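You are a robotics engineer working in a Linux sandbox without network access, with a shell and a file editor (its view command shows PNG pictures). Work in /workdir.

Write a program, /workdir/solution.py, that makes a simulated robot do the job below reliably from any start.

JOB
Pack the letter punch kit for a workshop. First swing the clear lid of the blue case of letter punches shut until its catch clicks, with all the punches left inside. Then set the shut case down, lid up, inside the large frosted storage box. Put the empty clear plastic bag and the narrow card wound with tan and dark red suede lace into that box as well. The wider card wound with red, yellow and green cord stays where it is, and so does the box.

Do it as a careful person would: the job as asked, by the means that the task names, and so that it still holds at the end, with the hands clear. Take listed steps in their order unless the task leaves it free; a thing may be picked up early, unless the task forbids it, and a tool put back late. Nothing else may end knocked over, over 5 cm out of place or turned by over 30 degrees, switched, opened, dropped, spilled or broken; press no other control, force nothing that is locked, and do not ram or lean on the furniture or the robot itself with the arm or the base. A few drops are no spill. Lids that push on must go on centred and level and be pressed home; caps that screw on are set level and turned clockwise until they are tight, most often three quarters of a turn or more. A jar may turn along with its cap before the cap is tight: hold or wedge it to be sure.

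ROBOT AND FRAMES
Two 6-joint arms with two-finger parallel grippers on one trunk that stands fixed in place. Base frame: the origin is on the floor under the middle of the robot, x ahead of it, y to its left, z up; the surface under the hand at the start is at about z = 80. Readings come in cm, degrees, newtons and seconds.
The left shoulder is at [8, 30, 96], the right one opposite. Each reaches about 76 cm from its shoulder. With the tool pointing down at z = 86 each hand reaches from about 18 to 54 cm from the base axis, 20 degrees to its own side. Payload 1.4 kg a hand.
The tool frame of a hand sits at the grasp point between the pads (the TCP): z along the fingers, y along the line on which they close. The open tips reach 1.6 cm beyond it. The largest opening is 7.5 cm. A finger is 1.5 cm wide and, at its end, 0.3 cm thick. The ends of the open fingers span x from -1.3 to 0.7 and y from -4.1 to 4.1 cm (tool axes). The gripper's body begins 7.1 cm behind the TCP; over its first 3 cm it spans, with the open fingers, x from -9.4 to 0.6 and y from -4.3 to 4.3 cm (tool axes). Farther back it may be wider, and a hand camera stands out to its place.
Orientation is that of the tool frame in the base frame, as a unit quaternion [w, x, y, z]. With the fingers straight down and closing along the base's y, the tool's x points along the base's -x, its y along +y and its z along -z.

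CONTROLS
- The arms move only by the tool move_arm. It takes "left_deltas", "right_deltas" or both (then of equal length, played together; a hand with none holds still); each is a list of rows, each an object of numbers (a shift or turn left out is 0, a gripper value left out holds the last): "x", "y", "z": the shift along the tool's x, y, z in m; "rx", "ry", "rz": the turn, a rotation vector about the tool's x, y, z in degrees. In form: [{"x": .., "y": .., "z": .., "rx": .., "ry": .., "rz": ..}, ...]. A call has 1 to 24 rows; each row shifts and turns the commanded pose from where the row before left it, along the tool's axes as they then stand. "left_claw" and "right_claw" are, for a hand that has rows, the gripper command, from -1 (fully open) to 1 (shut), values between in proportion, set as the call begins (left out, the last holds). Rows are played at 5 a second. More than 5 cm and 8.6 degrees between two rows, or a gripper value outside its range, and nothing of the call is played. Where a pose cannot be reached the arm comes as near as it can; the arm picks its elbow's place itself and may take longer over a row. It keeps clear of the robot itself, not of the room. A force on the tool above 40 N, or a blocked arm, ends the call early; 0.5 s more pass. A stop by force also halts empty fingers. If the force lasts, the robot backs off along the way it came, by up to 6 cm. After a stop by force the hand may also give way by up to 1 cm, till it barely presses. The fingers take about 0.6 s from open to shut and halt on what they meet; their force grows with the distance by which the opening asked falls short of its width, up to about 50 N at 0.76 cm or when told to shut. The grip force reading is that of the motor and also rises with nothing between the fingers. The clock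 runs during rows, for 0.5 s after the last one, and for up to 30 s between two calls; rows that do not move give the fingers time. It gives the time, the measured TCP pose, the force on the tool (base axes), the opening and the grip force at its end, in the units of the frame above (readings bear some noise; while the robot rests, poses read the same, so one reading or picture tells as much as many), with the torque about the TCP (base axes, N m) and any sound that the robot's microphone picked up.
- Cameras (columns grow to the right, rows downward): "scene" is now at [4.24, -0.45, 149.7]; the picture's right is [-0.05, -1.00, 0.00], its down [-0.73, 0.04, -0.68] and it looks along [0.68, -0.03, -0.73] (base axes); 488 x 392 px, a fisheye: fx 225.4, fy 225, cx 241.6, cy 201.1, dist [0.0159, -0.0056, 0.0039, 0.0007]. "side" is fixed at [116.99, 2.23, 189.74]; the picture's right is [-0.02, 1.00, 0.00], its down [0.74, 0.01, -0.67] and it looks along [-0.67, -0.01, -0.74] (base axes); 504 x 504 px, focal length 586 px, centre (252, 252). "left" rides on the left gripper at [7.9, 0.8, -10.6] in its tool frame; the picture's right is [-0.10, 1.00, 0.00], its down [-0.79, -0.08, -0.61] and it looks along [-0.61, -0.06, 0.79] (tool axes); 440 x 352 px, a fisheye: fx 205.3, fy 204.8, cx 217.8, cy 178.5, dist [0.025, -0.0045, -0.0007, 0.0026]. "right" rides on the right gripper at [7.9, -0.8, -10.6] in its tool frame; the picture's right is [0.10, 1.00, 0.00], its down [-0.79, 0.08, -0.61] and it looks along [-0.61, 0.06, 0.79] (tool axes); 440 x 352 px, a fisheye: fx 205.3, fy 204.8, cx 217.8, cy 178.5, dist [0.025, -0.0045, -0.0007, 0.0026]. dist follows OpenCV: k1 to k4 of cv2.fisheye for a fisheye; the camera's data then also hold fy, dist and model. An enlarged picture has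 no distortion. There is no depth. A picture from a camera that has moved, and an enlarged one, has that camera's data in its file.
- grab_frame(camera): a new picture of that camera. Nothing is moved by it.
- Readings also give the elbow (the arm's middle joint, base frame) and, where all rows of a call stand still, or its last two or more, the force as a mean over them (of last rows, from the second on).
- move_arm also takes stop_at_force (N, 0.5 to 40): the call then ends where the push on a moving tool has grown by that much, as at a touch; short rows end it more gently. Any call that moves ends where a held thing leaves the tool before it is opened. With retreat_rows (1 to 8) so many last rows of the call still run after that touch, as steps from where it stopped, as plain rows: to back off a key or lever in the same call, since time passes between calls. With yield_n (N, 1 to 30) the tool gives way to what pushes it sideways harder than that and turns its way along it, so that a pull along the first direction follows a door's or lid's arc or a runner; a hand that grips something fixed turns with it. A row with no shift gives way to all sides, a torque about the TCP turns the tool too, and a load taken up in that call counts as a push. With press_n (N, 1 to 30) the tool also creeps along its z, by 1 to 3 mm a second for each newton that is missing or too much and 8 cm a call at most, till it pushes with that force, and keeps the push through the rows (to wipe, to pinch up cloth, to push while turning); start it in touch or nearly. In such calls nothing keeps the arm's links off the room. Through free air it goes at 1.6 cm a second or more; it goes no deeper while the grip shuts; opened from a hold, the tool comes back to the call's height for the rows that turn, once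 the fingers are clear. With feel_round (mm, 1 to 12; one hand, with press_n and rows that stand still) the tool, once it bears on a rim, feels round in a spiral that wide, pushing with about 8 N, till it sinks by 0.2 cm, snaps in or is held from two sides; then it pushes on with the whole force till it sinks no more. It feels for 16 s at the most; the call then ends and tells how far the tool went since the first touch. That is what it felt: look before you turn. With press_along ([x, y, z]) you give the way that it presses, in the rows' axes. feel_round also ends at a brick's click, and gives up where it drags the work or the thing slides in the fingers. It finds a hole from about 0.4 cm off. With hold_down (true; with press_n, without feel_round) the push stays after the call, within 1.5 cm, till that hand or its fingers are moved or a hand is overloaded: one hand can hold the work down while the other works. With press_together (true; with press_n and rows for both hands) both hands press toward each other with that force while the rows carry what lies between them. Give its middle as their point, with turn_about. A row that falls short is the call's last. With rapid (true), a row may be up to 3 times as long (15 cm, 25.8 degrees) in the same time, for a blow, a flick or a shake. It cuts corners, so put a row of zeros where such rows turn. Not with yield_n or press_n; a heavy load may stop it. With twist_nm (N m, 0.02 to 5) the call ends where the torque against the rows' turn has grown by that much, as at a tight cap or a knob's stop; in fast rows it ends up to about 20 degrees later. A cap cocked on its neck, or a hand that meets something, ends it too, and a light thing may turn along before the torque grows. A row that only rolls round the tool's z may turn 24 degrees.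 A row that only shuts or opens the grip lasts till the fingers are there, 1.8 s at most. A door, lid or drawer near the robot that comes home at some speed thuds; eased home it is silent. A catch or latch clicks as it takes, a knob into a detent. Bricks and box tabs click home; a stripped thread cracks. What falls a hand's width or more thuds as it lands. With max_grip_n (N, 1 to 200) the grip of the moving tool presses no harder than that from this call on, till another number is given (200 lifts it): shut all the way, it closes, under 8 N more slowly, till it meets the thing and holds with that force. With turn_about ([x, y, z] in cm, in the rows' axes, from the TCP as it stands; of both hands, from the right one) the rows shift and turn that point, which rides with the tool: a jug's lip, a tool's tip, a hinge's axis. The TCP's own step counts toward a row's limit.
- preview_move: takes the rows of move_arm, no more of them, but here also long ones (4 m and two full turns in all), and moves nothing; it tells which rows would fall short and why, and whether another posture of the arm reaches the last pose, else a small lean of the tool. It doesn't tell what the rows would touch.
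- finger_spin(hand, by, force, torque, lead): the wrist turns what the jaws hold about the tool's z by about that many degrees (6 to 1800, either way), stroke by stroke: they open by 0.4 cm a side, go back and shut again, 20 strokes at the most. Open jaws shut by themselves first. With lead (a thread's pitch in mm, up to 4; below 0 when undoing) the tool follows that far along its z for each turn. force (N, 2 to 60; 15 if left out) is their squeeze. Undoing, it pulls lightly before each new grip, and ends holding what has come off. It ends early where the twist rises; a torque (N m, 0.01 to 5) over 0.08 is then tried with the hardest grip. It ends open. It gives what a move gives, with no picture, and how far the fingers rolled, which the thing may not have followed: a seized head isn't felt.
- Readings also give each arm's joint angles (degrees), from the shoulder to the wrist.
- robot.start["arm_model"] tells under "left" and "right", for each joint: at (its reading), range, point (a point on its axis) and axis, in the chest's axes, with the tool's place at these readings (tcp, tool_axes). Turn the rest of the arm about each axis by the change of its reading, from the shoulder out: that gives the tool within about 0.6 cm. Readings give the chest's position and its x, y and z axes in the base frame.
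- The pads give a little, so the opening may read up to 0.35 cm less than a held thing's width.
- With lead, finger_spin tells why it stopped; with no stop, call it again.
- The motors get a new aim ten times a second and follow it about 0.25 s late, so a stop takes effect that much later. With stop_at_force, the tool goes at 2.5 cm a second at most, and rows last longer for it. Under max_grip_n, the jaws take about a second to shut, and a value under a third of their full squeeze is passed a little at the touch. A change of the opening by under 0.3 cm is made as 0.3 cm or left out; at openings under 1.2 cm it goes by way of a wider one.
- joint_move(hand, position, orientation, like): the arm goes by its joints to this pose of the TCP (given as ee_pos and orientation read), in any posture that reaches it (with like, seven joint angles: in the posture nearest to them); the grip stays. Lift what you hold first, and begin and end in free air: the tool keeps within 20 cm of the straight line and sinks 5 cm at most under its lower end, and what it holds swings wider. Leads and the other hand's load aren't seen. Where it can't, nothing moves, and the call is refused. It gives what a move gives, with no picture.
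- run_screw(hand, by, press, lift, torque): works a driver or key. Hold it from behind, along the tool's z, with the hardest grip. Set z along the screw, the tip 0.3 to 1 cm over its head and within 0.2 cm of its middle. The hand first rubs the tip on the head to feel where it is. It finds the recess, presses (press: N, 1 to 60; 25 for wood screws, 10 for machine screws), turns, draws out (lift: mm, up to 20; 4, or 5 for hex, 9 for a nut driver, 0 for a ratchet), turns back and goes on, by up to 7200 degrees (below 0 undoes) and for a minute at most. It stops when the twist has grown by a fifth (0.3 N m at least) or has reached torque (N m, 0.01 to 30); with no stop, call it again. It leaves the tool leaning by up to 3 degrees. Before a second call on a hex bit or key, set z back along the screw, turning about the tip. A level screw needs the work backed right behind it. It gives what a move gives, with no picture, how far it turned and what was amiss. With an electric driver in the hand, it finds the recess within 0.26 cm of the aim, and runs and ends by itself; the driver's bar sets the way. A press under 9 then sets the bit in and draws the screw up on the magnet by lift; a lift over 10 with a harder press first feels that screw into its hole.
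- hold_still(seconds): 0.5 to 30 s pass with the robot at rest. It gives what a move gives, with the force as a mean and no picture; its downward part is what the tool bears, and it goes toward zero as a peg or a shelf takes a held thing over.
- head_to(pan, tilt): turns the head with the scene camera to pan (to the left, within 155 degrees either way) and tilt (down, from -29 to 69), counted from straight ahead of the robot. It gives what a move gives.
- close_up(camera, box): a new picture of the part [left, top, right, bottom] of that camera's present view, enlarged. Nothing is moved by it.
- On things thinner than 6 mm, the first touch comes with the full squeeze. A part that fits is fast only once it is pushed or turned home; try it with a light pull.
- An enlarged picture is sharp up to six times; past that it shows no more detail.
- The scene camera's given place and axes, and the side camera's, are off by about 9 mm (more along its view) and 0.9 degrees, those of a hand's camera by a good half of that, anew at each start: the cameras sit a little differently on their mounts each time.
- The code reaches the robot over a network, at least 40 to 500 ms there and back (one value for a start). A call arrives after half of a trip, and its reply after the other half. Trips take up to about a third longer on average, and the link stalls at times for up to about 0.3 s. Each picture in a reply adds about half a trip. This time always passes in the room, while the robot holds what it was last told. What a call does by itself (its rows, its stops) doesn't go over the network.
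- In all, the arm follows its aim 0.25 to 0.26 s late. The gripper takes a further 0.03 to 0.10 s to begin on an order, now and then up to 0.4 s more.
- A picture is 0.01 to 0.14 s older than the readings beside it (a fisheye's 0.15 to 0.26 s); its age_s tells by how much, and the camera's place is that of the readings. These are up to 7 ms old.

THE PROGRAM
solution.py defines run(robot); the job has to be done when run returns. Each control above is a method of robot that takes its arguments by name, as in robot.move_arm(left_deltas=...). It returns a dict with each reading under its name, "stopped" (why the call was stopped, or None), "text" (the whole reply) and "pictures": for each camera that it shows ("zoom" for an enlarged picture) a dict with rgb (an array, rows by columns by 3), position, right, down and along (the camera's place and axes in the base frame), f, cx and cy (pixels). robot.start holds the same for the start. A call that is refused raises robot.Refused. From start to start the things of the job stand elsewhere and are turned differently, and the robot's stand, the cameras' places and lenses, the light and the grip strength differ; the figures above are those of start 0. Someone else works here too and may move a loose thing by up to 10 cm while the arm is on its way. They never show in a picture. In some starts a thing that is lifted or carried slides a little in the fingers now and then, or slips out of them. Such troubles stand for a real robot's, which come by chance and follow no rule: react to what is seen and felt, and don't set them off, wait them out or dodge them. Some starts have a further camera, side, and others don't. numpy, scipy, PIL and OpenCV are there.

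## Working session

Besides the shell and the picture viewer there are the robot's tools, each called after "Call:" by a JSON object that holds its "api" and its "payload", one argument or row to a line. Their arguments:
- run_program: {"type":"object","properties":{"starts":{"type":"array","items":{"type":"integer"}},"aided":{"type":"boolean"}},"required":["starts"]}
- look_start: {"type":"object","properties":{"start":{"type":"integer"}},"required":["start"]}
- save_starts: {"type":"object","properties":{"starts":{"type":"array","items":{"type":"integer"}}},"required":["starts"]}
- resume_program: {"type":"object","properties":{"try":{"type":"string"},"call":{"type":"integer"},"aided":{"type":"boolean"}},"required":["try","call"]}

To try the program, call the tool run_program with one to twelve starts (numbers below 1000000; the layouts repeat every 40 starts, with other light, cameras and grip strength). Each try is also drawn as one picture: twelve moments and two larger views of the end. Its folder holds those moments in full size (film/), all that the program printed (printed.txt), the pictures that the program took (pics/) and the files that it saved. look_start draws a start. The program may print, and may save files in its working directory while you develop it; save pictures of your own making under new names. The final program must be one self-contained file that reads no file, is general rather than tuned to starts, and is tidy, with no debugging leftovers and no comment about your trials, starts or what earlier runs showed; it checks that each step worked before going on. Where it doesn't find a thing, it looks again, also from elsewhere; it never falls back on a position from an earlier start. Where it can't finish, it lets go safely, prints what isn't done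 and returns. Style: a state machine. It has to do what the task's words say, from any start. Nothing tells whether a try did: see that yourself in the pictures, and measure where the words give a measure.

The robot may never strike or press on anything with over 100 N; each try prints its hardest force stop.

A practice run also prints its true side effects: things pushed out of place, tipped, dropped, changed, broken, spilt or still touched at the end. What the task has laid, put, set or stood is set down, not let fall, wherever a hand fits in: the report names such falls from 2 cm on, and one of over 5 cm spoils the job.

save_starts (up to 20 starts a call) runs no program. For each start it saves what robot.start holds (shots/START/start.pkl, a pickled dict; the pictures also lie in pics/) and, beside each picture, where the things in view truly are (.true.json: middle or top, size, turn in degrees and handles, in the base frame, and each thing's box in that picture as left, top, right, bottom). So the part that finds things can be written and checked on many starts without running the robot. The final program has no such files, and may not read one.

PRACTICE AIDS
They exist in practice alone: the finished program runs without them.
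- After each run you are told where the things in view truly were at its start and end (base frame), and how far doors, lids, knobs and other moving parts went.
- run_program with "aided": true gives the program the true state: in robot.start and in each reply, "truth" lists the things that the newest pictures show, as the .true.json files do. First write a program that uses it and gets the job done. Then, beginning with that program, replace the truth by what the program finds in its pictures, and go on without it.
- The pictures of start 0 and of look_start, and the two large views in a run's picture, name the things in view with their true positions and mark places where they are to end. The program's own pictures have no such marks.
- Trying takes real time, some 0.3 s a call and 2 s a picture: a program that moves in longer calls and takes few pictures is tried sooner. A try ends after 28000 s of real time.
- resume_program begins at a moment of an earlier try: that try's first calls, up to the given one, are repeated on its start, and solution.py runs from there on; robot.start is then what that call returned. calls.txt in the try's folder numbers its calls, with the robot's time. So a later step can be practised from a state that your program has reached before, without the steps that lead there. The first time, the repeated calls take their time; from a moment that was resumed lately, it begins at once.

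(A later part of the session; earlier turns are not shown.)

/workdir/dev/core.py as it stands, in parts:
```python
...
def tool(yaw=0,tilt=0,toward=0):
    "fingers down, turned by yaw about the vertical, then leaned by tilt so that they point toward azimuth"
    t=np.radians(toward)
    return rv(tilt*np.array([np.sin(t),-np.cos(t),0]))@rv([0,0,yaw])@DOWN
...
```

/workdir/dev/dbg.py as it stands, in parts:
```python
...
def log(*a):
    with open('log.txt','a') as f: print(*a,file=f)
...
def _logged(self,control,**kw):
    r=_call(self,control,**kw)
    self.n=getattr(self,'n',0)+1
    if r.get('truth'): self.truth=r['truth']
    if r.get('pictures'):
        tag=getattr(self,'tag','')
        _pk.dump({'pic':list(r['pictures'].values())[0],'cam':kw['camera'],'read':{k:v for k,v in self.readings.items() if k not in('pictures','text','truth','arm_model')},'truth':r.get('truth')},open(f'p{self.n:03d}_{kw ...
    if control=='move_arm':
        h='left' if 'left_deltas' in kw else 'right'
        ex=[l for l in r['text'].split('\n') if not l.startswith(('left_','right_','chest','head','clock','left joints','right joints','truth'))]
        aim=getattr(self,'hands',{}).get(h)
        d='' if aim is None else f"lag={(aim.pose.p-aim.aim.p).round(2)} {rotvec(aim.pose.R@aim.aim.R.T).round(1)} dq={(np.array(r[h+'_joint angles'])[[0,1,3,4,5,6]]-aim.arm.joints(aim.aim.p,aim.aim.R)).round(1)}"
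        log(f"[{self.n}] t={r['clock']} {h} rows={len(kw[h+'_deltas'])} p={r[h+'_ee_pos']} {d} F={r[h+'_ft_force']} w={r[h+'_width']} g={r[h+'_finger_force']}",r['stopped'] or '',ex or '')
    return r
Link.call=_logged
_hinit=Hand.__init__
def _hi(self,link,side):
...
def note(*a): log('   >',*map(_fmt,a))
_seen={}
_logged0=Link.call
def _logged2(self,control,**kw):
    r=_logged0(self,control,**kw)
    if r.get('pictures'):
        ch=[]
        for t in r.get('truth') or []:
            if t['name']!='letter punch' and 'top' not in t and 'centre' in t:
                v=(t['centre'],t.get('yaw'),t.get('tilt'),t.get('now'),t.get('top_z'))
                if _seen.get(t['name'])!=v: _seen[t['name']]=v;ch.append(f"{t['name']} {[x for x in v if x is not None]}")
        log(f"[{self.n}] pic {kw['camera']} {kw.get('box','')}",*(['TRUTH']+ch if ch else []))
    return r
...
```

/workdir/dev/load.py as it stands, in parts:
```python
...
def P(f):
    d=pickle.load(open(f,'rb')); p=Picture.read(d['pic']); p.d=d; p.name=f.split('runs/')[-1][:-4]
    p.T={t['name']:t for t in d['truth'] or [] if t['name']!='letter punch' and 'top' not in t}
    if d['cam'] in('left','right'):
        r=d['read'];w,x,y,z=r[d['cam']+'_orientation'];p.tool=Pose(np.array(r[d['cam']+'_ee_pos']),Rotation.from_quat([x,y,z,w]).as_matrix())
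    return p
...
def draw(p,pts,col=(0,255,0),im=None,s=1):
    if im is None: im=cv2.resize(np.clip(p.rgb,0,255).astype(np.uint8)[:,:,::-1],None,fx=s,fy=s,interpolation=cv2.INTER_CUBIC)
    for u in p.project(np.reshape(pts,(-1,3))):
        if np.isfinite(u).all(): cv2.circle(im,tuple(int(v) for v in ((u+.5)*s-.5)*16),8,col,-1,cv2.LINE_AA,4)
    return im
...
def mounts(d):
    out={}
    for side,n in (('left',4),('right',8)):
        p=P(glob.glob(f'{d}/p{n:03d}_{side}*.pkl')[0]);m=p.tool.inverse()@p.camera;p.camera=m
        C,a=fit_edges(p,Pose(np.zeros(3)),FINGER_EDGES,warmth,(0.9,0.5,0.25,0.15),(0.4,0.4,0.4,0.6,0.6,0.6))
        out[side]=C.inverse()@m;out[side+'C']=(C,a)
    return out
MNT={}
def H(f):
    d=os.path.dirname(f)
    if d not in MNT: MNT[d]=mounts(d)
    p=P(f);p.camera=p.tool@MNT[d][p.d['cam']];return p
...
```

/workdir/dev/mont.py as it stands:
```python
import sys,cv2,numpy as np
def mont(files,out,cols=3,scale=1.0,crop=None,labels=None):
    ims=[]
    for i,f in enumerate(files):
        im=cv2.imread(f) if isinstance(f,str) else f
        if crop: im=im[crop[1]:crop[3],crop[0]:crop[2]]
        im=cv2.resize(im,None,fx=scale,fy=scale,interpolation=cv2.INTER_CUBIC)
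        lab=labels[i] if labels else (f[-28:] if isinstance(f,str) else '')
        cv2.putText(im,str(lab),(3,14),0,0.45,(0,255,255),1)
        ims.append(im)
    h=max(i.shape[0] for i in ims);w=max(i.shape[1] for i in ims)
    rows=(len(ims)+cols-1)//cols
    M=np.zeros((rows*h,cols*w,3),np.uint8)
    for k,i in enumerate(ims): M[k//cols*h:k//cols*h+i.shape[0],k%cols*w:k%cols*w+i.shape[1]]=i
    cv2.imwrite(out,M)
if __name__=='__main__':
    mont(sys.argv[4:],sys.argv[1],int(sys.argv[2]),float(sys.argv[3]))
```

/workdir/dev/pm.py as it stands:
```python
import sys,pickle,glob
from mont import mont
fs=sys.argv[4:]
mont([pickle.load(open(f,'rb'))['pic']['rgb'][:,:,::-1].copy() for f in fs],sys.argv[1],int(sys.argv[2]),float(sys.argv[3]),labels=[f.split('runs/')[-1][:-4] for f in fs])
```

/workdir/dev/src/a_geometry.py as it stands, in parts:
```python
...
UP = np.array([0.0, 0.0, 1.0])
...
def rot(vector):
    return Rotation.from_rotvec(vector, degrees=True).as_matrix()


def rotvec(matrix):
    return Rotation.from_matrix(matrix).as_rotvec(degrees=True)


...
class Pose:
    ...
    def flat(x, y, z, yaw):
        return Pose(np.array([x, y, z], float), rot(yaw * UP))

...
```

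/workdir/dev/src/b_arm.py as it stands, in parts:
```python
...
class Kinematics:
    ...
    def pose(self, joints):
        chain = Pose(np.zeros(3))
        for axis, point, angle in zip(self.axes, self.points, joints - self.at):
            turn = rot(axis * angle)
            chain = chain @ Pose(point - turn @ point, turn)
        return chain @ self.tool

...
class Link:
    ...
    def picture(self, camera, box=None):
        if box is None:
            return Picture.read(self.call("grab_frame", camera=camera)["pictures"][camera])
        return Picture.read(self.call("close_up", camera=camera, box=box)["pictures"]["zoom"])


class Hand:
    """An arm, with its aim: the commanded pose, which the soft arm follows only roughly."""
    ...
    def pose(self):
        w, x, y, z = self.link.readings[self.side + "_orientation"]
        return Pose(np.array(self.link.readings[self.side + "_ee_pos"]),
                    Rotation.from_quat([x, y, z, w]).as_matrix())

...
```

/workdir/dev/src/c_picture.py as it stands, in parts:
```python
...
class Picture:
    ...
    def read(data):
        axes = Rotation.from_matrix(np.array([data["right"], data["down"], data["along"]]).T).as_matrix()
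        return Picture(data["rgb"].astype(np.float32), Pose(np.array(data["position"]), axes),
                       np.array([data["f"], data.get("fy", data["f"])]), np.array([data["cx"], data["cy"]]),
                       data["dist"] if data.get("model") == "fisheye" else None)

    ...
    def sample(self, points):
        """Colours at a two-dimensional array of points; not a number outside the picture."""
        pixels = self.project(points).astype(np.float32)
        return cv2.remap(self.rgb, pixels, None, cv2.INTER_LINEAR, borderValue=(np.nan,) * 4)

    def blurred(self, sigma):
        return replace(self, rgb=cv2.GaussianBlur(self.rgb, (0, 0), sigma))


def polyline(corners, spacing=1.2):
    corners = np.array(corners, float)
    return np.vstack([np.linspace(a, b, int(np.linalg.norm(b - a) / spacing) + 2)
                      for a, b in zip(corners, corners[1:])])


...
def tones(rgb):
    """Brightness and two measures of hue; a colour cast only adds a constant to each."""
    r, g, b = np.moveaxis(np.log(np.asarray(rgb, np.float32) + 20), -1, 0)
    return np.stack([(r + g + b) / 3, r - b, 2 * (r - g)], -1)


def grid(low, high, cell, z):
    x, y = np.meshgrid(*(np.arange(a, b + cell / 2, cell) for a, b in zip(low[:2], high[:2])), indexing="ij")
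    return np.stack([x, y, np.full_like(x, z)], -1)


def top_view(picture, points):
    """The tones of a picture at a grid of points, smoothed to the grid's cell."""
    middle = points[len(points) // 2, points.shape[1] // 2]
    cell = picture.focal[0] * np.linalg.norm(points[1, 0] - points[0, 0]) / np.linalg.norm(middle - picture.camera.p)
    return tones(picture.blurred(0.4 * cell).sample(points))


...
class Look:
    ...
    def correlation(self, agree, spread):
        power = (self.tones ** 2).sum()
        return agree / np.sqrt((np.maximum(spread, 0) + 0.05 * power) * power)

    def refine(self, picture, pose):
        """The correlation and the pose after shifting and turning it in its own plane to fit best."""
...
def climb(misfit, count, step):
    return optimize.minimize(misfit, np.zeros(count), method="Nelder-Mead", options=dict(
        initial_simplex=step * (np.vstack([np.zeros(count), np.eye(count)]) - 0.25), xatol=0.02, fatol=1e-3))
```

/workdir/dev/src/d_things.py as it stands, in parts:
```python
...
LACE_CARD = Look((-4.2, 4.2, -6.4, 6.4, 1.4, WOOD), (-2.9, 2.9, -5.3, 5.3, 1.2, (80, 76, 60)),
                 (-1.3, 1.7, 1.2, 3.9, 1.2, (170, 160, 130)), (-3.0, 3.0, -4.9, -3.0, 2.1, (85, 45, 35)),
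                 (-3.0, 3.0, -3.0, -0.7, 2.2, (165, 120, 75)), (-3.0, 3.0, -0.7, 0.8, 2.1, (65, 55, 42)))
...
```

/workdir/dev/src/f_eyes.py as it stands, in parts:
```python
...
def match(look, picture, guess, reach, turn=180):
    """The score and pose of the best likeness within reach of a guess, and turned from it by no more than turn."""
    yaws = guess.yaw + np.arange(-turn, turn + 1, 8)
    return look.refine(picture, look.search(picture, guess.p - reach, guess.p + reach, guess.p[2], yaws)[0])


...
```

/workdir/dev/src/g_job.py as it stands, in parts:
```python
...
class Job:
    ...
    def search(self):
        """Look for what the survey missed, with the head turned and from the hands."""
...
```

Call:
{"api": "run_program", "payload": {
  "starts": [3,10,13,14],
  "aided": true
}}

```text
start 3: the program ran to its end; ended at 673 s after 308 calls; force stops 0; side effects: none; picture: runs/013_start3/film.png
truly, at the start (base frame, cm): punch case lid middle [49.1, -15.0, 85.7], turned to 105.0 degrees (shut 0.0, open 105.0); letter punch case middle [42.3, -15.0, 81.4], turned -90.0 degrees; frosted storage box top [37.8, -55.5, 80.3], turned 85.0 degrees; clear cord bag middle [42.5, 4.0, 81.2]; frosted storage box middle [37.8, -55.5, 85.2], turned 85.0 degrees; suede lace card middle [48.9, 23.7, 81.2], turned 69.0 degrees; letter punch middle [40.5, -22.5, 82.6], turned -90.0 degrees; letter punch middle [42.5, -22.5, 82.6], turned -90.0 degrees; letter punch middle [40.5, -21.0, 82.6], turned -90.0 degrees; letter punch middle [42.5, -21.0, 82.6], turned -90.0 degrees; letter punch middle [40.5, -19.5, 82.6], turned -90.0 degrees; letter punch middle [42.5, -19.5, 82.6], turned -90.0 degrees; letter punch middle [44.5, -19.5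, 82.6], turned -90.0 degrees; letter punch middle [40.5, -18.0, 82.6], turned -90.0 degrees; letter punch middle [42.5, -18.0, 82.6], turned -90.0 degrees; letter punch middle [44.5, -18.0, 82.6], turned -90.0 degrees
truly, at the end (base frame, cm): punch case lid middle [36.8, -61.9, 85.1], turned to -0.0 degrees (shut 0.0, open 105.0); letter punch case middle [37.0, -61.8, 81.8], turned 85.0 degrees; frosted storage box top [37.8, -55.5, 80.3], turned 85.0 degrees; clear cord bag middle [38.2, -46.2, 81.9]; frosted storage box middle [37.8, -55.5, 85.2], turned 85.0 degrees; suede lace card middle [42.5, 12.1, 81.2], turned -43.0 degrees; letter punch middle [35.4, -54.2, 83.0], turned 85.0 degrees; letter punch middle [35.2, -55.7, 83.0], turned 85.0 degrees; letter punch middle [35.1, -57.2, 83.0], turned 85.0 degrees; letter punch middle [34.8, -60.2, 83.0], turned 85.0 degrees; letter punch middle [37.4, -54.3, 83.0], turned 85.0 degrees; letter punch middle [37.3, -55.8, 83.0], turned 85.0 degrees; letter punch middle [37.1, -57.3, 83.0], turned 85.0 degrees; letter punch middle [39.4, -54.5, 83.0], turned 85.0 degrees; letter punch middle [39.3, -56.0, 83.0], turned 85.0 degrees; letter punch middle [39.1, -57.5, 83.0], turned 85.0 degrees
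truly, parts that move: punch case lid turns from 0 (shut) to 105 (open) degrees: 105 at the start, -0 to 105 on the way, -0 at the end; coil winder crank turns from 0 (shut) to 360 (open) degrees: 0 at the start, 0 to 0 on the way, 0 at the end; copper wire reel turns from 0 (shut) to 360 (open) degrees: 0 at the start, 0 to 0 on the way, 0 at the end; spray bottle trigger turns from 0 (shut) to 20 (open) degrees: -0 at the start, -0 to -0 on the way, -0 at the end; ultrasonic cleaner lid turns from 0 (shut) to 98 (open) degrees: -0 at the start, -0 to -0 on the way, -0 at the end
Not done: the card was not seen in the box

start 10: the program ran to its end; ended at 462 s after 257 calls; force stops 0; side effects: none; picture: runs/013_start10/film.png
truly, at the start (base frame, cm): punch case lid middle [54.1, 0.0, 85.7], turned to 105.0 degrees (shut 0.0, open 105.0); letter punch case middle [47.3, 0.0, 81.4], turned -90.0 degrees; frosted storage box top [45.6, -38.7, 80.3], turned -79.0 degrees; clear cord bag middle [47.5, 19.0, 81.2]; frosted storage box middle [45.6, -38.7, 85.2], turned -79.0 degrees; suede lace card middle [39.1, 42.3, 81.2], turned 70.0 degrees; letter punch middle [45.5, -7.5, 82.6], turned -90.0 degrees; letter punch middle [45.5, 7.5, 82.6], turned -90.0 degrees; letter punch middle [47.5, -7.5, 82.6], turned -90.0 degrees; letter punch middle [47.5, 7.5, 82.6], turned -90.0 degrees; letter punch middle [49.5, -7.5, 82.6], turned -90.0 degrees; letter punch middle [45.5, -6.0, 82.6], turned -90.0 degrees; letter punch middle [49.5, 7.5, 82.6], turned -90.0 degrees; letter punch middle [45.5, 6.0, 82.6], turned -90.0 degrees; letter punch middle [47.5, -6.0, 82.6], turned -90.0 degrees; letter punch middle [47.5, 6.0, 82.6],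 turned -90.0 degrees
truly, at the end (base frame, cm): punch case lid middle [47.8, -45.7, 85.1], turned to -0.0 degrees (shut 0.0, open 105.0); letter punch case middle [48.0, -45.6, 81.8], turned 102.0 degrees; frosted storage box top [45.6, -38.7, 80.3], turned -79.0 degrees; clear cord bag middle [42.8, -28.5, 81.0]; frosted storage box middle [45.6, -38.7, 85.2], turned -79.0 degrees; suede lace card middle [44.6, -30.5, 81.9], turned 7.0 degrees
truly, parts that move: punch case lid turns from 0 (shut) to 105 (open) degrees: 105 at the start, -0 to 105 on the way, -0 at the end; coil winder crank turns from 0 (shut) to 360 (open) degrees: 0 at the start, 0 to 0 on the way, 0 at the end; copper wire reel turns from 0 (shut) to 360 (open) degrees: 0 at the start, 0 to 0 on the way, 0 at the end; spray bottle trigger turns from 0 (shut) to 20 (open) degrees: -0 at the start, -0 to -0 on the way, -0 at the end
The kit is packed.

start 13: the program ran to its end; ended at 508 s after 296 calls; force stops 0; side effects: none; picture: runs/013_start13/film.png
truly, at the start (base frame, cm): punch case lid middle [44.1, 10.0, 85.7], turned to 105.0 degrees (shut 0.0, open 105.0); letter punch case middle [37.3, 10.0, 81.4], turned -90.0 degrees; frosted storage box top [37.5, -20.0, 80.3], turned -90.0 degrees; clear cord bag middle [37.5, 29.0, 81.2]; frosted storage box middle [37.5, -20.0, 85.2], turned -90.0 degrees; suede lace card middle [28.5, 49.0, 81.2], turned 155.0 degrees; letter punch middle [39.5, 17.5, 82.6], turned -90.0 degrees; letter punch middle [37.5, 17.5, 82.6], turned -90.0 degrees; letter punch middle [35.5, 17.5, 82.6], turned -90.0 degrees; letter punch middle [39.5, 16.0, 82.6], turned -90.0 degrees; letter punch middle [37.5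, 16.0, 82.6], turned -90.0 degrees; letter punch middle [35.5, 16.0, 82.6], turned -90.0 degrees; letter punch middle [39.5, 14.5, 82.6], turned -90.0 degrees; letter punch middle [37.5, 14.5, 82.6], turned -90.0 degrees; letter punch middle [35.5, 14.5, 82.6], turned -90.0 degrees; letter punch middle [39.5, 13.0, 82.6], turned -90.0 degrees
truly, at the end (base frame, cm): punch case lid middle [39.2, -14.1, 85.1], turned to -0.0 degrees (shut 0.0, open 105.0); letter punch case middle [39.1, -14.1, 81.8], turned -91.0 degrees; frosted storage box top [37.5, -20.0, 80.3], turned -90.0 degrees; clear cord bag middle [35.0, -29.4, 80.9]; frosted storage box middle [37.5, -20.0, 85.2], turned -90.0 degrees; suede lace card middle [37.5, -29.3, 81.7], turned 174.0 degrees
truly, parts that move: punch case lid turns from 0 (shut) to 105 (open) degrees: 105 at the start, -0 to 105 on the way, -0 at the end; coil winder crank turns from 0 (shut) to 360 (open) degrees: 0 at the start, 0 to 0 on the way, 0 at the end; copper wire reel turns from 0 (shut) to 360 (open) degrees: 0 at the start, 0 to 0 on the way, 0 at the end; spray bottle trigger turns from 0 (shut) to 20 (open) degrees: -0 at the start, -0 to -0 on the way, -0 at the end; punch guide turns from 0 (shut) to 100 (open) degrees: -0 at the start, -0 to -0 on the way, -0 at the end
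The kit is packed.

start 14: the program ran to its end; ended at 730 s after 383 calls; force stops 0; side effects: none; picture: runs/013_start14/film.png
truly, at the start (base frame, cm): punch case lid middle [49.1, 10.0, 85.7], turned to 105.0 degrees (shut 0.0, open 105.0); letter punch case middle [42.3, 10.0, 81.4], turned -90.0 degrees; frosted storage box top [39.9, -19.5, 80.3], turned 119.0 degrees; clear cord bag middle [42.5, 29.0, 81.2]; frosted storage box middle [39.9, -19.5, 85.2], turned 119.0 degrees; suede lace card middle [35.1, 55.6, 81.2], turned 104.0 degrees; letter punch middle [40.5, 17.5, 82.6], turned -90.0 degrees; letter punch middle [42.5, 17.5, 82.6], turned -90.0 degrees; letter punch middle [44.5, 17.5, 82.6], turned -90.0 degrees; letter punch middle [40.5, 16.0, 82.6], turned -90.0 degrees; letter punch middle [42.5, 16.0, 82.6], turned -90.0 degrees; letter punch middle [44.5, 16.0, 82.6], turned -90.0 degrees; letter punch middle [40.5, 14.5, 82.6], turned -90.0 degrees; letter punch middle [42.5, 14.5, 82.6], turned -90.0 degrees; letter punch middle [44.5, 14.5, 82.6], turned -90.0 degrees; letter punch middle [40.5, 13.0, 82.6], turned -90.0 degrees
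truly, at the end (base frame, cm): punch case lid middle [42.4, -23.8, 85.1], turned to -0.0 degrees (shut 0.0, open 105.0); letter punch case middle [42.2, -24.0, 81.8], turned -56.0 degrees; frosted storage box top [38.5, -18.1, 80.3], turned 120.0 degrees; clear cord bag middle [35.5, -9.8, 80.9]; frosted storage box middle [38.5, -18.1, 85.2], turned 120.0 degrees; suede lace card middle [34.4, -11.1, 81.8], turned 28.0 degrees
truly, parts that move: punch case lid turns from 0 (shut) to 105 (open) degrees: 105 at the start, -0 to 105 on the way, -0 at the end; coil winder crank turns from 0 (shut) to 360 (open) degrees: 0 at the start, 0 to 0 on the way, 0 at the end; copper wire reel turns from 0 (shut) to 360 (open) degrees: 0 at the start, 0 to 0 on the way, 0 at the end; spray bottle trigger turns from 0 (shut) to 20 (open) degrees: -0 at the start, -0 to -0 on the way, -0 at the end
The kit is packed.
```

```bash
cd /workdir; cat > dev/lg.sh <<'E'
#!/bin/bash
# short log view: lg.sh RUNDIR FROM TO  (call numbers);  with 4th arg: notes only
sed -E 's/ dq=\[[^]]*\]//; s/ rows=[0-9]+//; s/  +/ /g; s/t=[0-9.]+ //; s/ g=[0-9.]+//; s/\[ /[/g; s/ \]/]/g' "$1/log.txt" | awk -v a=${2:-0} -v b=${3:-9999} '{ if (match($0,/^\[[0-9]+\]/)) n=substr($0,2,RLENGTH-2)+0; if (n>=a && n<=b) print }' | if [ -n "$4" ]; then grep -vE '^\[[0-9]+\] (left|right) .*w=[0-9.]+ *$' | grep -vE '^\[[0-9]+\] pic [a-z]+ (\[[0-9, ]+\])? *$' | sed -E 's/pic [a-z]+ (\[[0-9, ]+\])? ?//' | grep -vE '^== (DECIDE|PLAN)'; else sed -E 's/ F=\[[^]]*\]//' | grep -vE '^\[[0-9]+\] pic [a-z]+ (\[[0-9, ]+\])? *$'; fi | cut -c1-${W:-170}
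E
python3 - <<'E'
f='/workdir/dev/dbg.py'
s=open(f).read()
s=s.replace("if t['name']!='letter punch' and 'top' not in t and 'centre' in t:\n                v=","if t['name'] in _SHORT and 'top' not in t and 'centre' in t:\n                v=")
s=s.replace("ch.append(f\"{t['name']} ","ch.append(f\"{_SHORT[t['name']]} ")
s=s.replace("_seen={}","_seen={}\n_SHORT={'punch case lid':'LID','letter punch case':'CASE','clear cord bag':'BAG','frosted storage box':'BOX','suede lace card':'CARD'}")
open(f,'w').write(s)
E
dev/lg.sh runs/013_start3 0 400 n | grep -vE "^ > (box|case|bag|card|film) [0-9]" | head -150
```

```text
== PREPARE
[4] TRUTH punch case lid [[49.1, -15.0, 85.7], 105.0] letter punch case [[42.3, -15.0, 81.4], -90.0, 0] clear cord bag [[42.5, 4.0, 81.2], 84.6] frosted storage box [[37.
== SURVEY
== SHUT_LID
 > hand wide 0.79 <44.10 -13.25 80.00 y-8.9>
 > hand case 0.77 <44.13 -13.23 80.00 y-8.9>
[23] right p=[42.95, -10.4, 88.48] lag=[-12.97 1.85 2.38] [-0.1 0.6 0.] F=[4.2, 1.2, -0.9] w=0.0 ['heard: click']
== SURVEY
[28] TRUTH punch case lid [[42.5, -15.0, 84.7], -0.0]
 > plan case 1.60 1.60
== SIGHT_BOX
[35] TRUTH coil winder crank [[75.3, -62.0, 90.3], 0.0] polishing cloth [[66.8, -14.0, 81.3], 82.2] copper wire reel [[78.4, -57.0, 84.8], 0.0] rouge cloth [[67.4, -13.5,
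 > hand box 0.74 <37.34 -56.51 80.28 y-11.3>
== APPROACH case right src [43.7 -13.7 80.] -1 tgt [38.3 -58.9 80.3] 175 box tilt 20
 > hand wide 0.92 <42.45 -13.91 80.00 y-5.7>
 > hand case 0.90 <42.39 -13.74 80.00 y-5.6>
 > hand label 0.84 <42.40 -14.08 80.52 y-5.8 t[1.3 -0.9]>
== ALIGN
 > hand label 0.81 <42.24 -14.27 80.61 y-6.1 t[1.6 -0.8]>
 > align 4.20 0.39 [-0.39 -0.23 -1.63] [0.57 0.4 -0.19]
 > hand label 0.71 <41.87 -14.33 80.52 y-6.2 t[2.3 3.3]>
 > align 2.70 -0.27 [0.19 -0.22 -0.92] [1.47 3.86 0.04]
 > hand label 0.74 <42.04 -14.48 80.48 y-6.3 t[2.1 1.8]>
 > align 1.60 -0.01 [-0.05 -0.2 -1.34] [0.85 2.9 0.09]
 > hand label 0.63 <41.68 -14.50 80.37 y-6.5 t[2. 5.8]>
 > align 0.80 -0.08 [0.01 -0.14 -0.53] [1.27 7.15 -0.01]
== GRASP
== ALIGN
[52] TRUTH punch case lid [[42.5, -14.9, 84.7], -0.0]
 > hand label 0.81 <42.24 -14.56 80.60 y-6.3 t[1.6 0.3]>
 > align 4.20 -0.38 [0.39 0.16 -1.21] [-0.07 -0.28 0.11]
 > hand label 0.76 <42.22 -14.44 80.56 y-6.2 t[1.5 -0.2]>
 > align 2.70 0.29 [-0.28 0.02 -2.15] [-0.66 0.77 0.13]
 > hand label 0.60 <41.84 -14.39 80.41 y-6.1 t[2.1 3.9]>
 > align 1.60 0.20 [-0.29 -0.05 -1.18] [0.14 5.21 0.19]
 > hand label 0.67 <41.67 -14.46 80.35 y-6.1 t[1.5 5.4]>
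 > align 0.80 0.01 [-0.02 -0.03 -0.14] [-0.19 6.65 0.26]
== GRASP
 > grasped [0. -0.07 3.51]
== CARRY
[68] TRUTH punch case lid [[36.2, -60.6, 98.1], 0.1] letter punch case [[36.0, -60.1, 94.9], 85.0, 9]
 > box moved 0.51 0.51 <38.34 -52.60 80.50 y-6.9>
 > held case 0.68 <0.06 -0.08 0.11 y0.0 t[-0.5 -0.2]>
== SET_DOWN
[72] TRUTH punch case lid [[36.2, -59.0, 87.3], 0.1] letter punch case [[36.1, -58.7, 84.1], 84.0, 7]
 > held case 0.66 <0.00 -0.03 -0.00 y-0.0 t[-0.1 -0.]>
 > set down [0.74 -1.1 0.52]
== RELEASE
== SURVEY
[86] TRUTH punch case lid [[36.8, -61.9, 85.1], -0.0] letter punch case [[37.0, -61.8, 81.8], 85.0, 0]
 > plan bag 1.13 1.13
== SIGHT_BOX
 > hand box 0.75 <37.18 -56.27 80.22 y-12.2>
== APPROACH bag right src [44. 4.6 80.] 60 tgt [39.5 -43.7 80.3] 175 box tilt 0
[99] TRUTH copper ring [[62.2, 29.5, 80.7], -90.0, 0] gold ring [[65.6, 28.6, 80.7], -90.0, 0] ring dish [[64.0, 30.0, 80.8], -90.0, 0] gold chain spool [[77.4, -5.1, 83.
 > hand bag 0.84 <42.70 5.79 80.00 y0.0>
== ALIGN
[101] TRUTH silver display tray [[64.5, 43.5, 80.4], -86.0, 0]
 > hand bag 0.85 <42.56 5.28 80.00 y0.0>
 > align 5.00 0.29 [-0.29 -0.08 -0.63] [0.05 1.08 0.03]
== GRASP
 > grasped [0.32 -0.15 2.6]
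== CARRY
[116] TRUTH clear cord bag [[39.6, -46.4, 98.9], 103.0]
 > box moved 0.54 0.53 <39.42 -53.54 78.84 y-5.2>
== SET_DOWN
 > set down [-0.05 -0.05 0.08]
== RELEASE
== SURVEY
[128] TRUTH clear cord bag [[38.2, -46.2, 81.9], 85.7]
 > plan card -0.17 0.76
== APPROACH card left src [50. 23.8 80.] 72 tgt [43. 12. 80.] -45 table tilt 15
[138] TRUTH spray bottle [[61.5, 57.5, 93.5], -90.0, 0] spray bottle trigger [[61.5, 61.2, 102.5], -0.0] ultrasonic cleaner lid [[88.3, 41.0, 91.3], -0.0] sponge [[71.5, 
 > hand wide 0.74 <50.01 23.79 80.00 y66.1>
 > hand card 0.73 <50.08 23.79 80.00 y66.5>
== ALIGN
[141] TRUTH ultrasonic cleaner [[86.7, 41.0, 85.4], -90.0, 0]
 > hand card 0.71 <49.60 23.71 80.00 y65.7>
 > align 4.20 -1.18 [-0.85 -0.91 -2.21] [-0.5 -0.62 -2.09]
 > hand card 0.68 <49.54 23.54 80.00 y65.9>
 > align 1.60 -0.36 [0.03 -0.41 0.11] [-0.12 -0.41 0.04]
== GRASP
 > grasped [0.06 -1.12 2.03]
== CARRY
[153] TRUTH suede lace card [[43.8, 14.3, 95.1], -41.0, 2]
 > held card 0.41 <0.05 0.09 0.00 y-2.6>
== SET_DOWN
[156] TRUTH suede lace card [[43.4, 13.8, 83.9], -43.0, 4]
 > held card 0.49 <0.08 0.07 0.00 y-1.1>
 > set down [0.1 -0.15 -0.13]
== RELEASE
== SURVEY
[168] TRUTH suede lace card [[43.0, 13.5, 81.2], -44.0, 0]
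 > plan card 0.56 0.81
== APPROACH card left src [44. 14.2 80.] -43 tgt [43. 12. 80.] -45 table tilt 15
 > hand wide 0.70 <43.16 12.61 80.00 y-46.1>
 > hand card 0.71 <43.19 12.68 80.00 y-46.0>
== ALIGN
 > hand card 0.69 <42.80 12.44 80.00 y-46.6>
 > align 4.20 0.41 [-1.07 -0.45 -3.14] [0.31 0.8 -1.73]
 > hand card 0.67 <42.45 12.29 80.00 y-47.8>
 > align 1.60 0.09 [-0.48 -0.32 0.04] [-0.19 0.04 -1.55]
== GRASP
 > grasped [0.22 -0.94 1.97]
== CARRY
[192] TRUTH suede lace card [[43.1, 12.2, 96.0], -42.0, 0]
 > held card 0.45 <-0.04 -0.11 0.00 y-1.3>
== SET_DOWN
[195] TRUTH suede lace card [[42.8, 12.0, 83.7], -43.0, 0]
 > held card 0.46 <-0.19 -0.22 0.00 y-0.1>
 > set down [0.02 0.03 -0.05]
== RELEASE
== SURVEY
[207] TRUTH suede lace card [[42.6, 12.0, 81.2], -43.0, 0]
 > plan card 1.00 1.00
== SIGHT_BOX
[217] TRUTH hammer [[62.5, -75.0, 81.6], -90.0, 0]
 > hand box 0.64 <37.04 -56.63 80.48 y-11.1>
== APPROACH card right src [43.6 12.7 80.] -42 tgt [39.7 -43.7 80.3] -11 box tilt 25
 > hand wide 0.72 <42.34 16.11 80.00 y-48.6>
 > hand card 0.69 <42.32 16.19 80.00 y-49.8>
== ALIGN
 > hand card 0.39 <46.10 18.10 80.00 y-65.0>
== SURVEY
 > plan card 1.00 1.00
== SIGHT_BOX
 > hand box 0.65 <37.07 -56.73 80.48 y-11.2>
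== APPROACH card right src [43.6 12.7 80.] -42 tgt [39.7 -43.8 80.3] -11 box tilt 25
 > hand wide 0.72 <42.37 16.14 80.00 y-48.3>
 > hand card 0.69 <42.33 16.23 80.00 y-49.8>
== ALIGN
 > hand card 0.35 <45.80 21.13 80.00 y-43.3>
== SURVEY
 > plan card 1.00 1.00
== SIGHT_BOX
 > hand box 0.64 <37.08 -56.89 80.47 y-11.7>
== APPROACH card right src [43.6 12.7 80.] -42 tgt [39.8 -43.7 80.3] -11 box tilt 25
 > hand wide 0.72 <42.41 16.16 80.00 y-48.4>
 > hand card 0.69 <42.39 16.28 80.00 y-49.9>
== ALIGN
 > hand card 0.40 <46.26 18.41 80.00 y-64.7>
== SURVEY
[264] TRUTH suede lace card [[42.6, 12.1, 81.2], -43.0, 0]
 > plan card 0.98 0.98
== SIGHT_BOX
 > hand box 0.66 <37.05 -56.78 80.46 y-11.3>
== APPROACH card right src [43.5 12.8 80.] -43 tgt [39.7 -43.7 80.3] -10 box tilt 25
 > hand wide 0.72 <42.33 16.13 80.00 y-49.0>
 > hand card 0.69 <42.29 16.24 80.00 y-50.6>
== ALIGN
```

```bash
cd /workdir; dev/lg.sh runs/013_start3 214 226; cd dev; python3 pm.py view/a.png 3 1.0 $(ls ../runs/013_start3/p2{19,20,21,22,23,24}_right.pkl 2>/dev/null)
```

```text
[214] right p=[3.9, -53.84, 99.0] lag=[-0.1 0.15 0.05] [-0.1 -0.1 -0.2] w=7.48 
== SIGHT_BOX
[215] right p=[27.92, -44.22, 98.71] lag=[23.92 9.77 -0.24] [-0.8 0.2 89.] w=7.48 
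[216] right p=[38.45, -51.42, 97.35] lag=[10.32 -6.91 -1.22] [-0.8 -0.2 88.9] w=7.48 
[217] pic right TRUTH hammer [[62.5, -75.0, 81.6], -90.0, 0]
 > hand box 0.64 <37.04 -56.63 80.48 y-11.1>
== APPROACH card right src [43.6 12.7 80.] -42 tgt [39.7 -43.7 80.3] -11 box tilt 25
[218] right p=[42.67, 11.31, 96.29] lag=[3.73 62.79 -0.71] [30.8 -14.2 -35.1] w=7.48 
 > hand wide 0.72 <42.34 16.11 80.00 y-48.6>
 > hand card 0.69 <42.32 16.19 80.00 y-49.8>
[221] right p=[41.14, 15.22, 88.93] lag=[-1.11 4.01 -7.07] [-4.6 4.7 -7.7] w=7.48 
== ALIGN
 > hand card 0.39 <46.10 18.10 80.00 y-65.0>
== SURVEY
[223] right p=[40.97, 14.74, 95.06] lag=[0.18 -0.16 7.01] [7.7 -6.5 -0.2] w=7.48 
[224] right p=[29.61, -25.74, 98.92] lag=[-11.18 -40.64 2.92] [-18.8 32.1 -28.8] w=7.48 
[225] right p=[3.95, -53.95, 99.04] lag=[-25.6 -27.91 0.04] [-0.2 -0.4 -104.4] w=7.48 
```

View /workdir/dev/view/a.png

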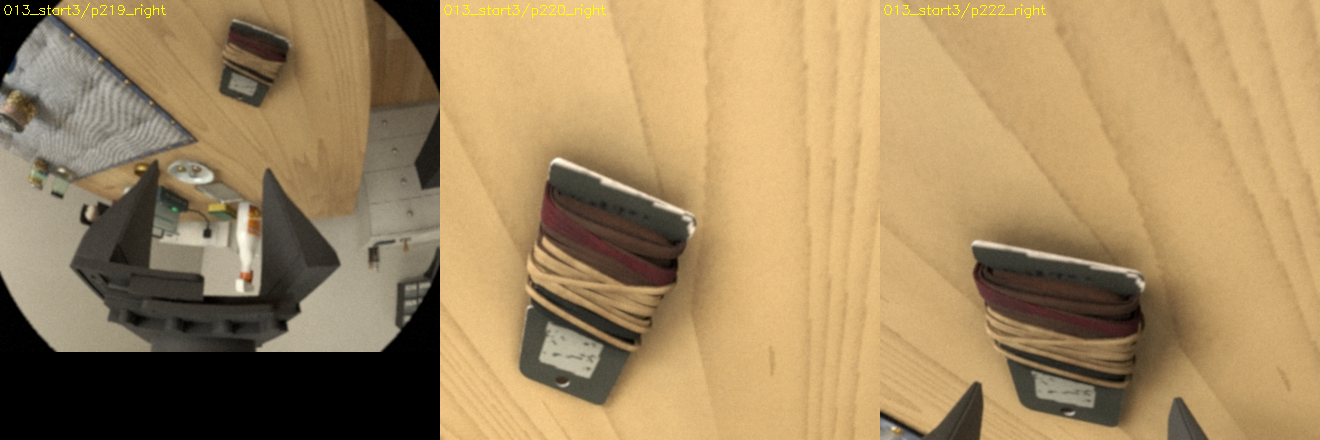

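```bash
cd /workdir/dev; python3 - <<'E'
f='dbg.py'
s=open(f).read()
i=s.index("    if control=='move_arm':");j=s.index("    return r\nLink.call=_logged\n")
s=s[:i]+"    if control=='move_arm': self.last=(kw,r)\n"+s[j:]
s+='''
_play0=Hand._play
def _play1(self,poses,still,**o):
    ok=_play0(self,poses,still,**o)
    kw,r=self.link.last;h=self.side
    ex=[l for l in r['text'].split('\\n') if not l.startswith(('left_','right_','chest','head','clock','left joints','right joints','truth'))]
    log(f"[{self.link.n}] t={r['clock']} {h} rows={len(kw[h+'_deltas'])} p={r[h+'_ee_pos']} lag={(self.pose.p-self.aim.p).round(2)} {rotvec(self.pose.R@self.aim.R.T).round(1)} F={r[h+'_ft_force']} w={r[h+'_width']} g={r[h+'_finger_force']}",r['stopped'] or '',ex or '')
    return ok
Hand._play=_play1
'''
open(f,'w').write(s)
s=open('load.py').read()
s=s.replace("(('left',4),('right',8))","(('left',0),('right',0))").replace("p=P(glob.glob(f'{d}/p{n:03d}_{side}*.pkl')[0])","p=P(sorted(glob.glob(f'{d}/p*_{side}*.pkl'))[1])")
open('load.py','w').write(s)
E
cat > t_c1.py <<'E'
from load import *
ims=[]
for n,g in ((220,Pose.flat(42.32,16.19,80,-49.8)),(222,Pose.flat(42.32,16.19,80,-49.8))):
    p=H(f'../runs/013_start3/p{n}_right.pkl')
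    print(p.tool.p,p.camera.p.round(1),p.focal,p.centre,LACE_CARD.refine(p,g)[0],LACE_CARD.refine(p,g)[1].p)
    print([ (q.p,q.yaw,LACE_CARD.refine(p,q)[0]) for q in LACE_CARD.search(p,g.p-3,g.p+3,80,g.yaw+np.arange(-16,17,8),3)])
    ims.append(draw(p,g(polyline([(-3,-5.5,1.2),(3,-5.5,1.2),(3,5.5,1.2),(-3,5.5,1.2),(-3,-5.5,1.2)],0.5))))
    pts=grid(g.p-14,g.p+14,0.5,81.4);t=top_view(p,pts)[...,0]
    ims.append(cv2.cvtColor(cv2.resize(np.clip(np.nan_to_num(t-3.5)*120,0,255).astype(np.uint8),(440,440),interpolation=0),cv2.COLOR_GRAY2BGR))
mont(ims,'view/a.png',4,1.0,labels=['']*4)
E
python3 t_c1.py
```

```text
[42.67 11.31 96.29] [ 34.6   1.7 100. ] [411.3 411.3] [ 75.7 554.4] 0.6910707447061146 [42.29968496 16.20394785 80.        ]
[(array([42.32, 16.19, 80.  ]), -49.8, 0.6910707447061146)]
[41.14 15.22 88.93] [32.3  7.2 94.1] [358.6 358.6] [208.  415.7] 0.3647511367739767 [45.0771811  20.12884188 80.        ]
[(array([45.32, 18.19, 80.  ]), -65.8, 0.3896362142791386)]
```

View /workdir/dev/view/a.png

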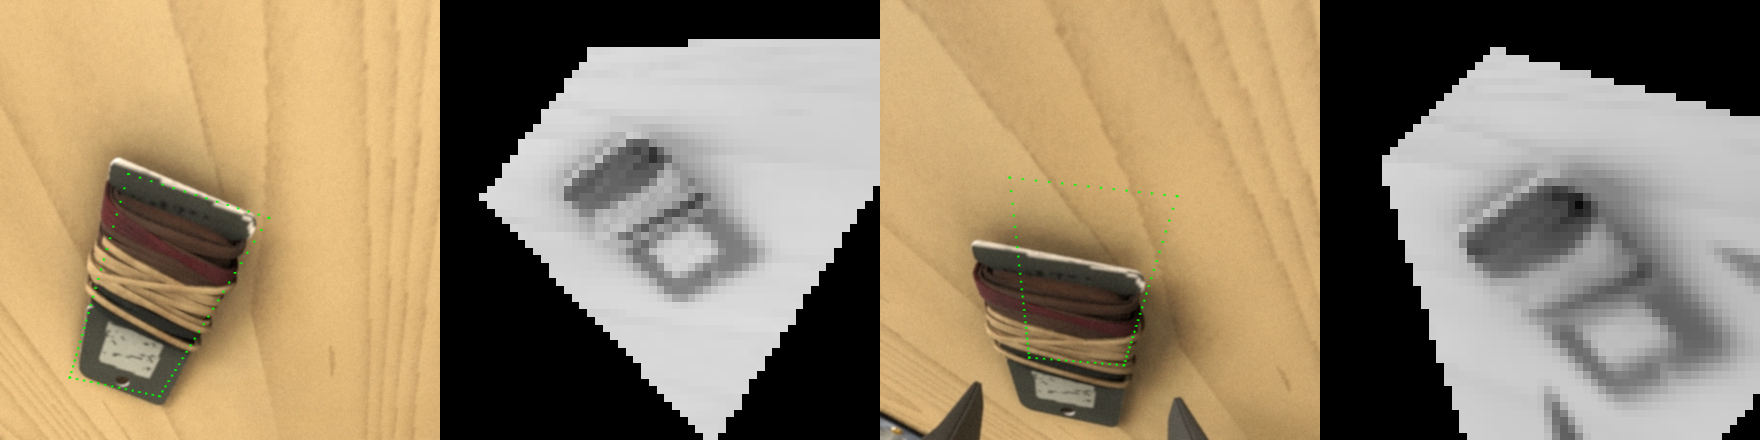

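```bash
cd /workdir/dev; cat > t_c2.py <<'E'
from load import *
def fit6(look,picture,pose):
    smooth = picture.blurred(0.15 * picture.focal[0] / np.linalg.norm(pose.p - picture.camera.p))
    ray=pose.p+1.5*UP-picture.camera.p
    def moved(c): return pose.moved(np.r_[c[:2],0]+1.5*c[2]*ray/ray[2],8*np.r_[c[4:],c[3]])
    def misfit(c):
        seen = tones(smooth.sample(moved(c)(look.points)[None]))[0]
        seen = np.nan_to_num(seen - np.nan_to_num(seen).sum(0) / max(np.isfinite(seen[:, 0]).sum(), 1))
        return -look.correlation((seen * look.tones).sum(), (seen ** 2).sum())
    f=climb(misfit,6,0.7)
    return -f.fun,moved(f.x)
for n,g in ((139,Pose.flat(50,23.8,80,66)),(141,Pose.flat(49.6,23.7,80,66)),(220,Pose.flat(42.32,16.19,80,-49.8)),(222,Pose.flat(45,19.5,80,-52))):
    p=H(f'../runs/013_start3/p{n}_{"left" if n<200 else "right"}.pkl')
    for _ in range(4): s,g=fit6(LACE_CARD,p,g)
    print(n,round(s,2),g.p.round(2),round(g.yaw,1),rotvec(rot(-g.yaw*UP)@g.R).round(1),rotvec(g.R@rot(-g.yaw*UP)).round(1),p.tool.p,p.d['read'][p.d['cam']+'_joint angles'],p.d['pic'].get('age_s'))
print(MNT)
E
python3 t_c2.py
```

```text
139 0.76 [50.14 24.07 80.19] 68.5 [ -0.3 -15.6  -0. ] [14.4 -6.1 -0. ] [51.63 24.25 96.34] [7.3, 40.3, 0.0, 53.1, 71.4, 88.1, -9.1] 0.19
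141 0.73 [49.71 23.8  79.95] 68.9 [ -3.6 -10.8  -0.3] [ 8.8 -7.3 -0.3] [51.38 24.18 87.76] [7.4, 40.7, 0.0, 71.9, 53.6, 86.6, -14.4] 0.19
220 0.79 [42.1  16.19 80.29] -45.4 [ 2.1 17.4 -0.3] [13.8 10.8 -0.3] [42.67 11.31 96.29] [48.6, 45.7, 0.0, 48.2, 52.9, 90.7, 0.2] 0.207
222 0.72 [42.58 16.05 83.63] -47.0 [ 3.6  9.6 -0.3] [ 9.5  3.9 -0.3] [41.14 15.22 88.93] [52.9, 65.8, 0.0, 25.1, 63.2, 95.6, 11.5] 0.206
{'../runs/013_start3': {'left': Pose(p=array([  8.74069587,   1.26192095, -11.35076061]), R=array([[-0.10067991, -0.78466753, -0.61168654],
       [ 0.99489592, -0.07522568, -0.06725485],
       [ 0.00675816, -0.61533565,  0.78823624]])), 'leftC': (Pose(p=array([-0.70502025, -0.49191278,  0.71905069]), R=array([[ 9.99997161e-01,  2.32722132e-03,  5.11142912e-04],
       [-2.33076606e-03,  9.99972450e-01,  7.04741264e-03],
       [-4.94727941e-04, -7.04858399e-03,  9.99975036e-01]])), 0.9313725490196079), 'right': Pose(p=array([ 8.41625328, -0.4350249 , -9.94876395]), R=array([[ 0.09503243, -0.78382282, -0.61366981],
       [ 0.9954697 ,  0.07297891,  0.06094379],
       [-0.00298418, -0.61668134,  0.78720723]])), 'rightC': (Pose(p=array([-0.39353552, -0.34145579, -0.58488493]), R=array([[ 0.9999703 ,  0.00137708,  0.00758249],
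       [-0.00134643,  0.99999091, -0.00404574],
       [-0.00758799,  0.00403541,  0.99996307]])), 0.9117647058823529)}}
```

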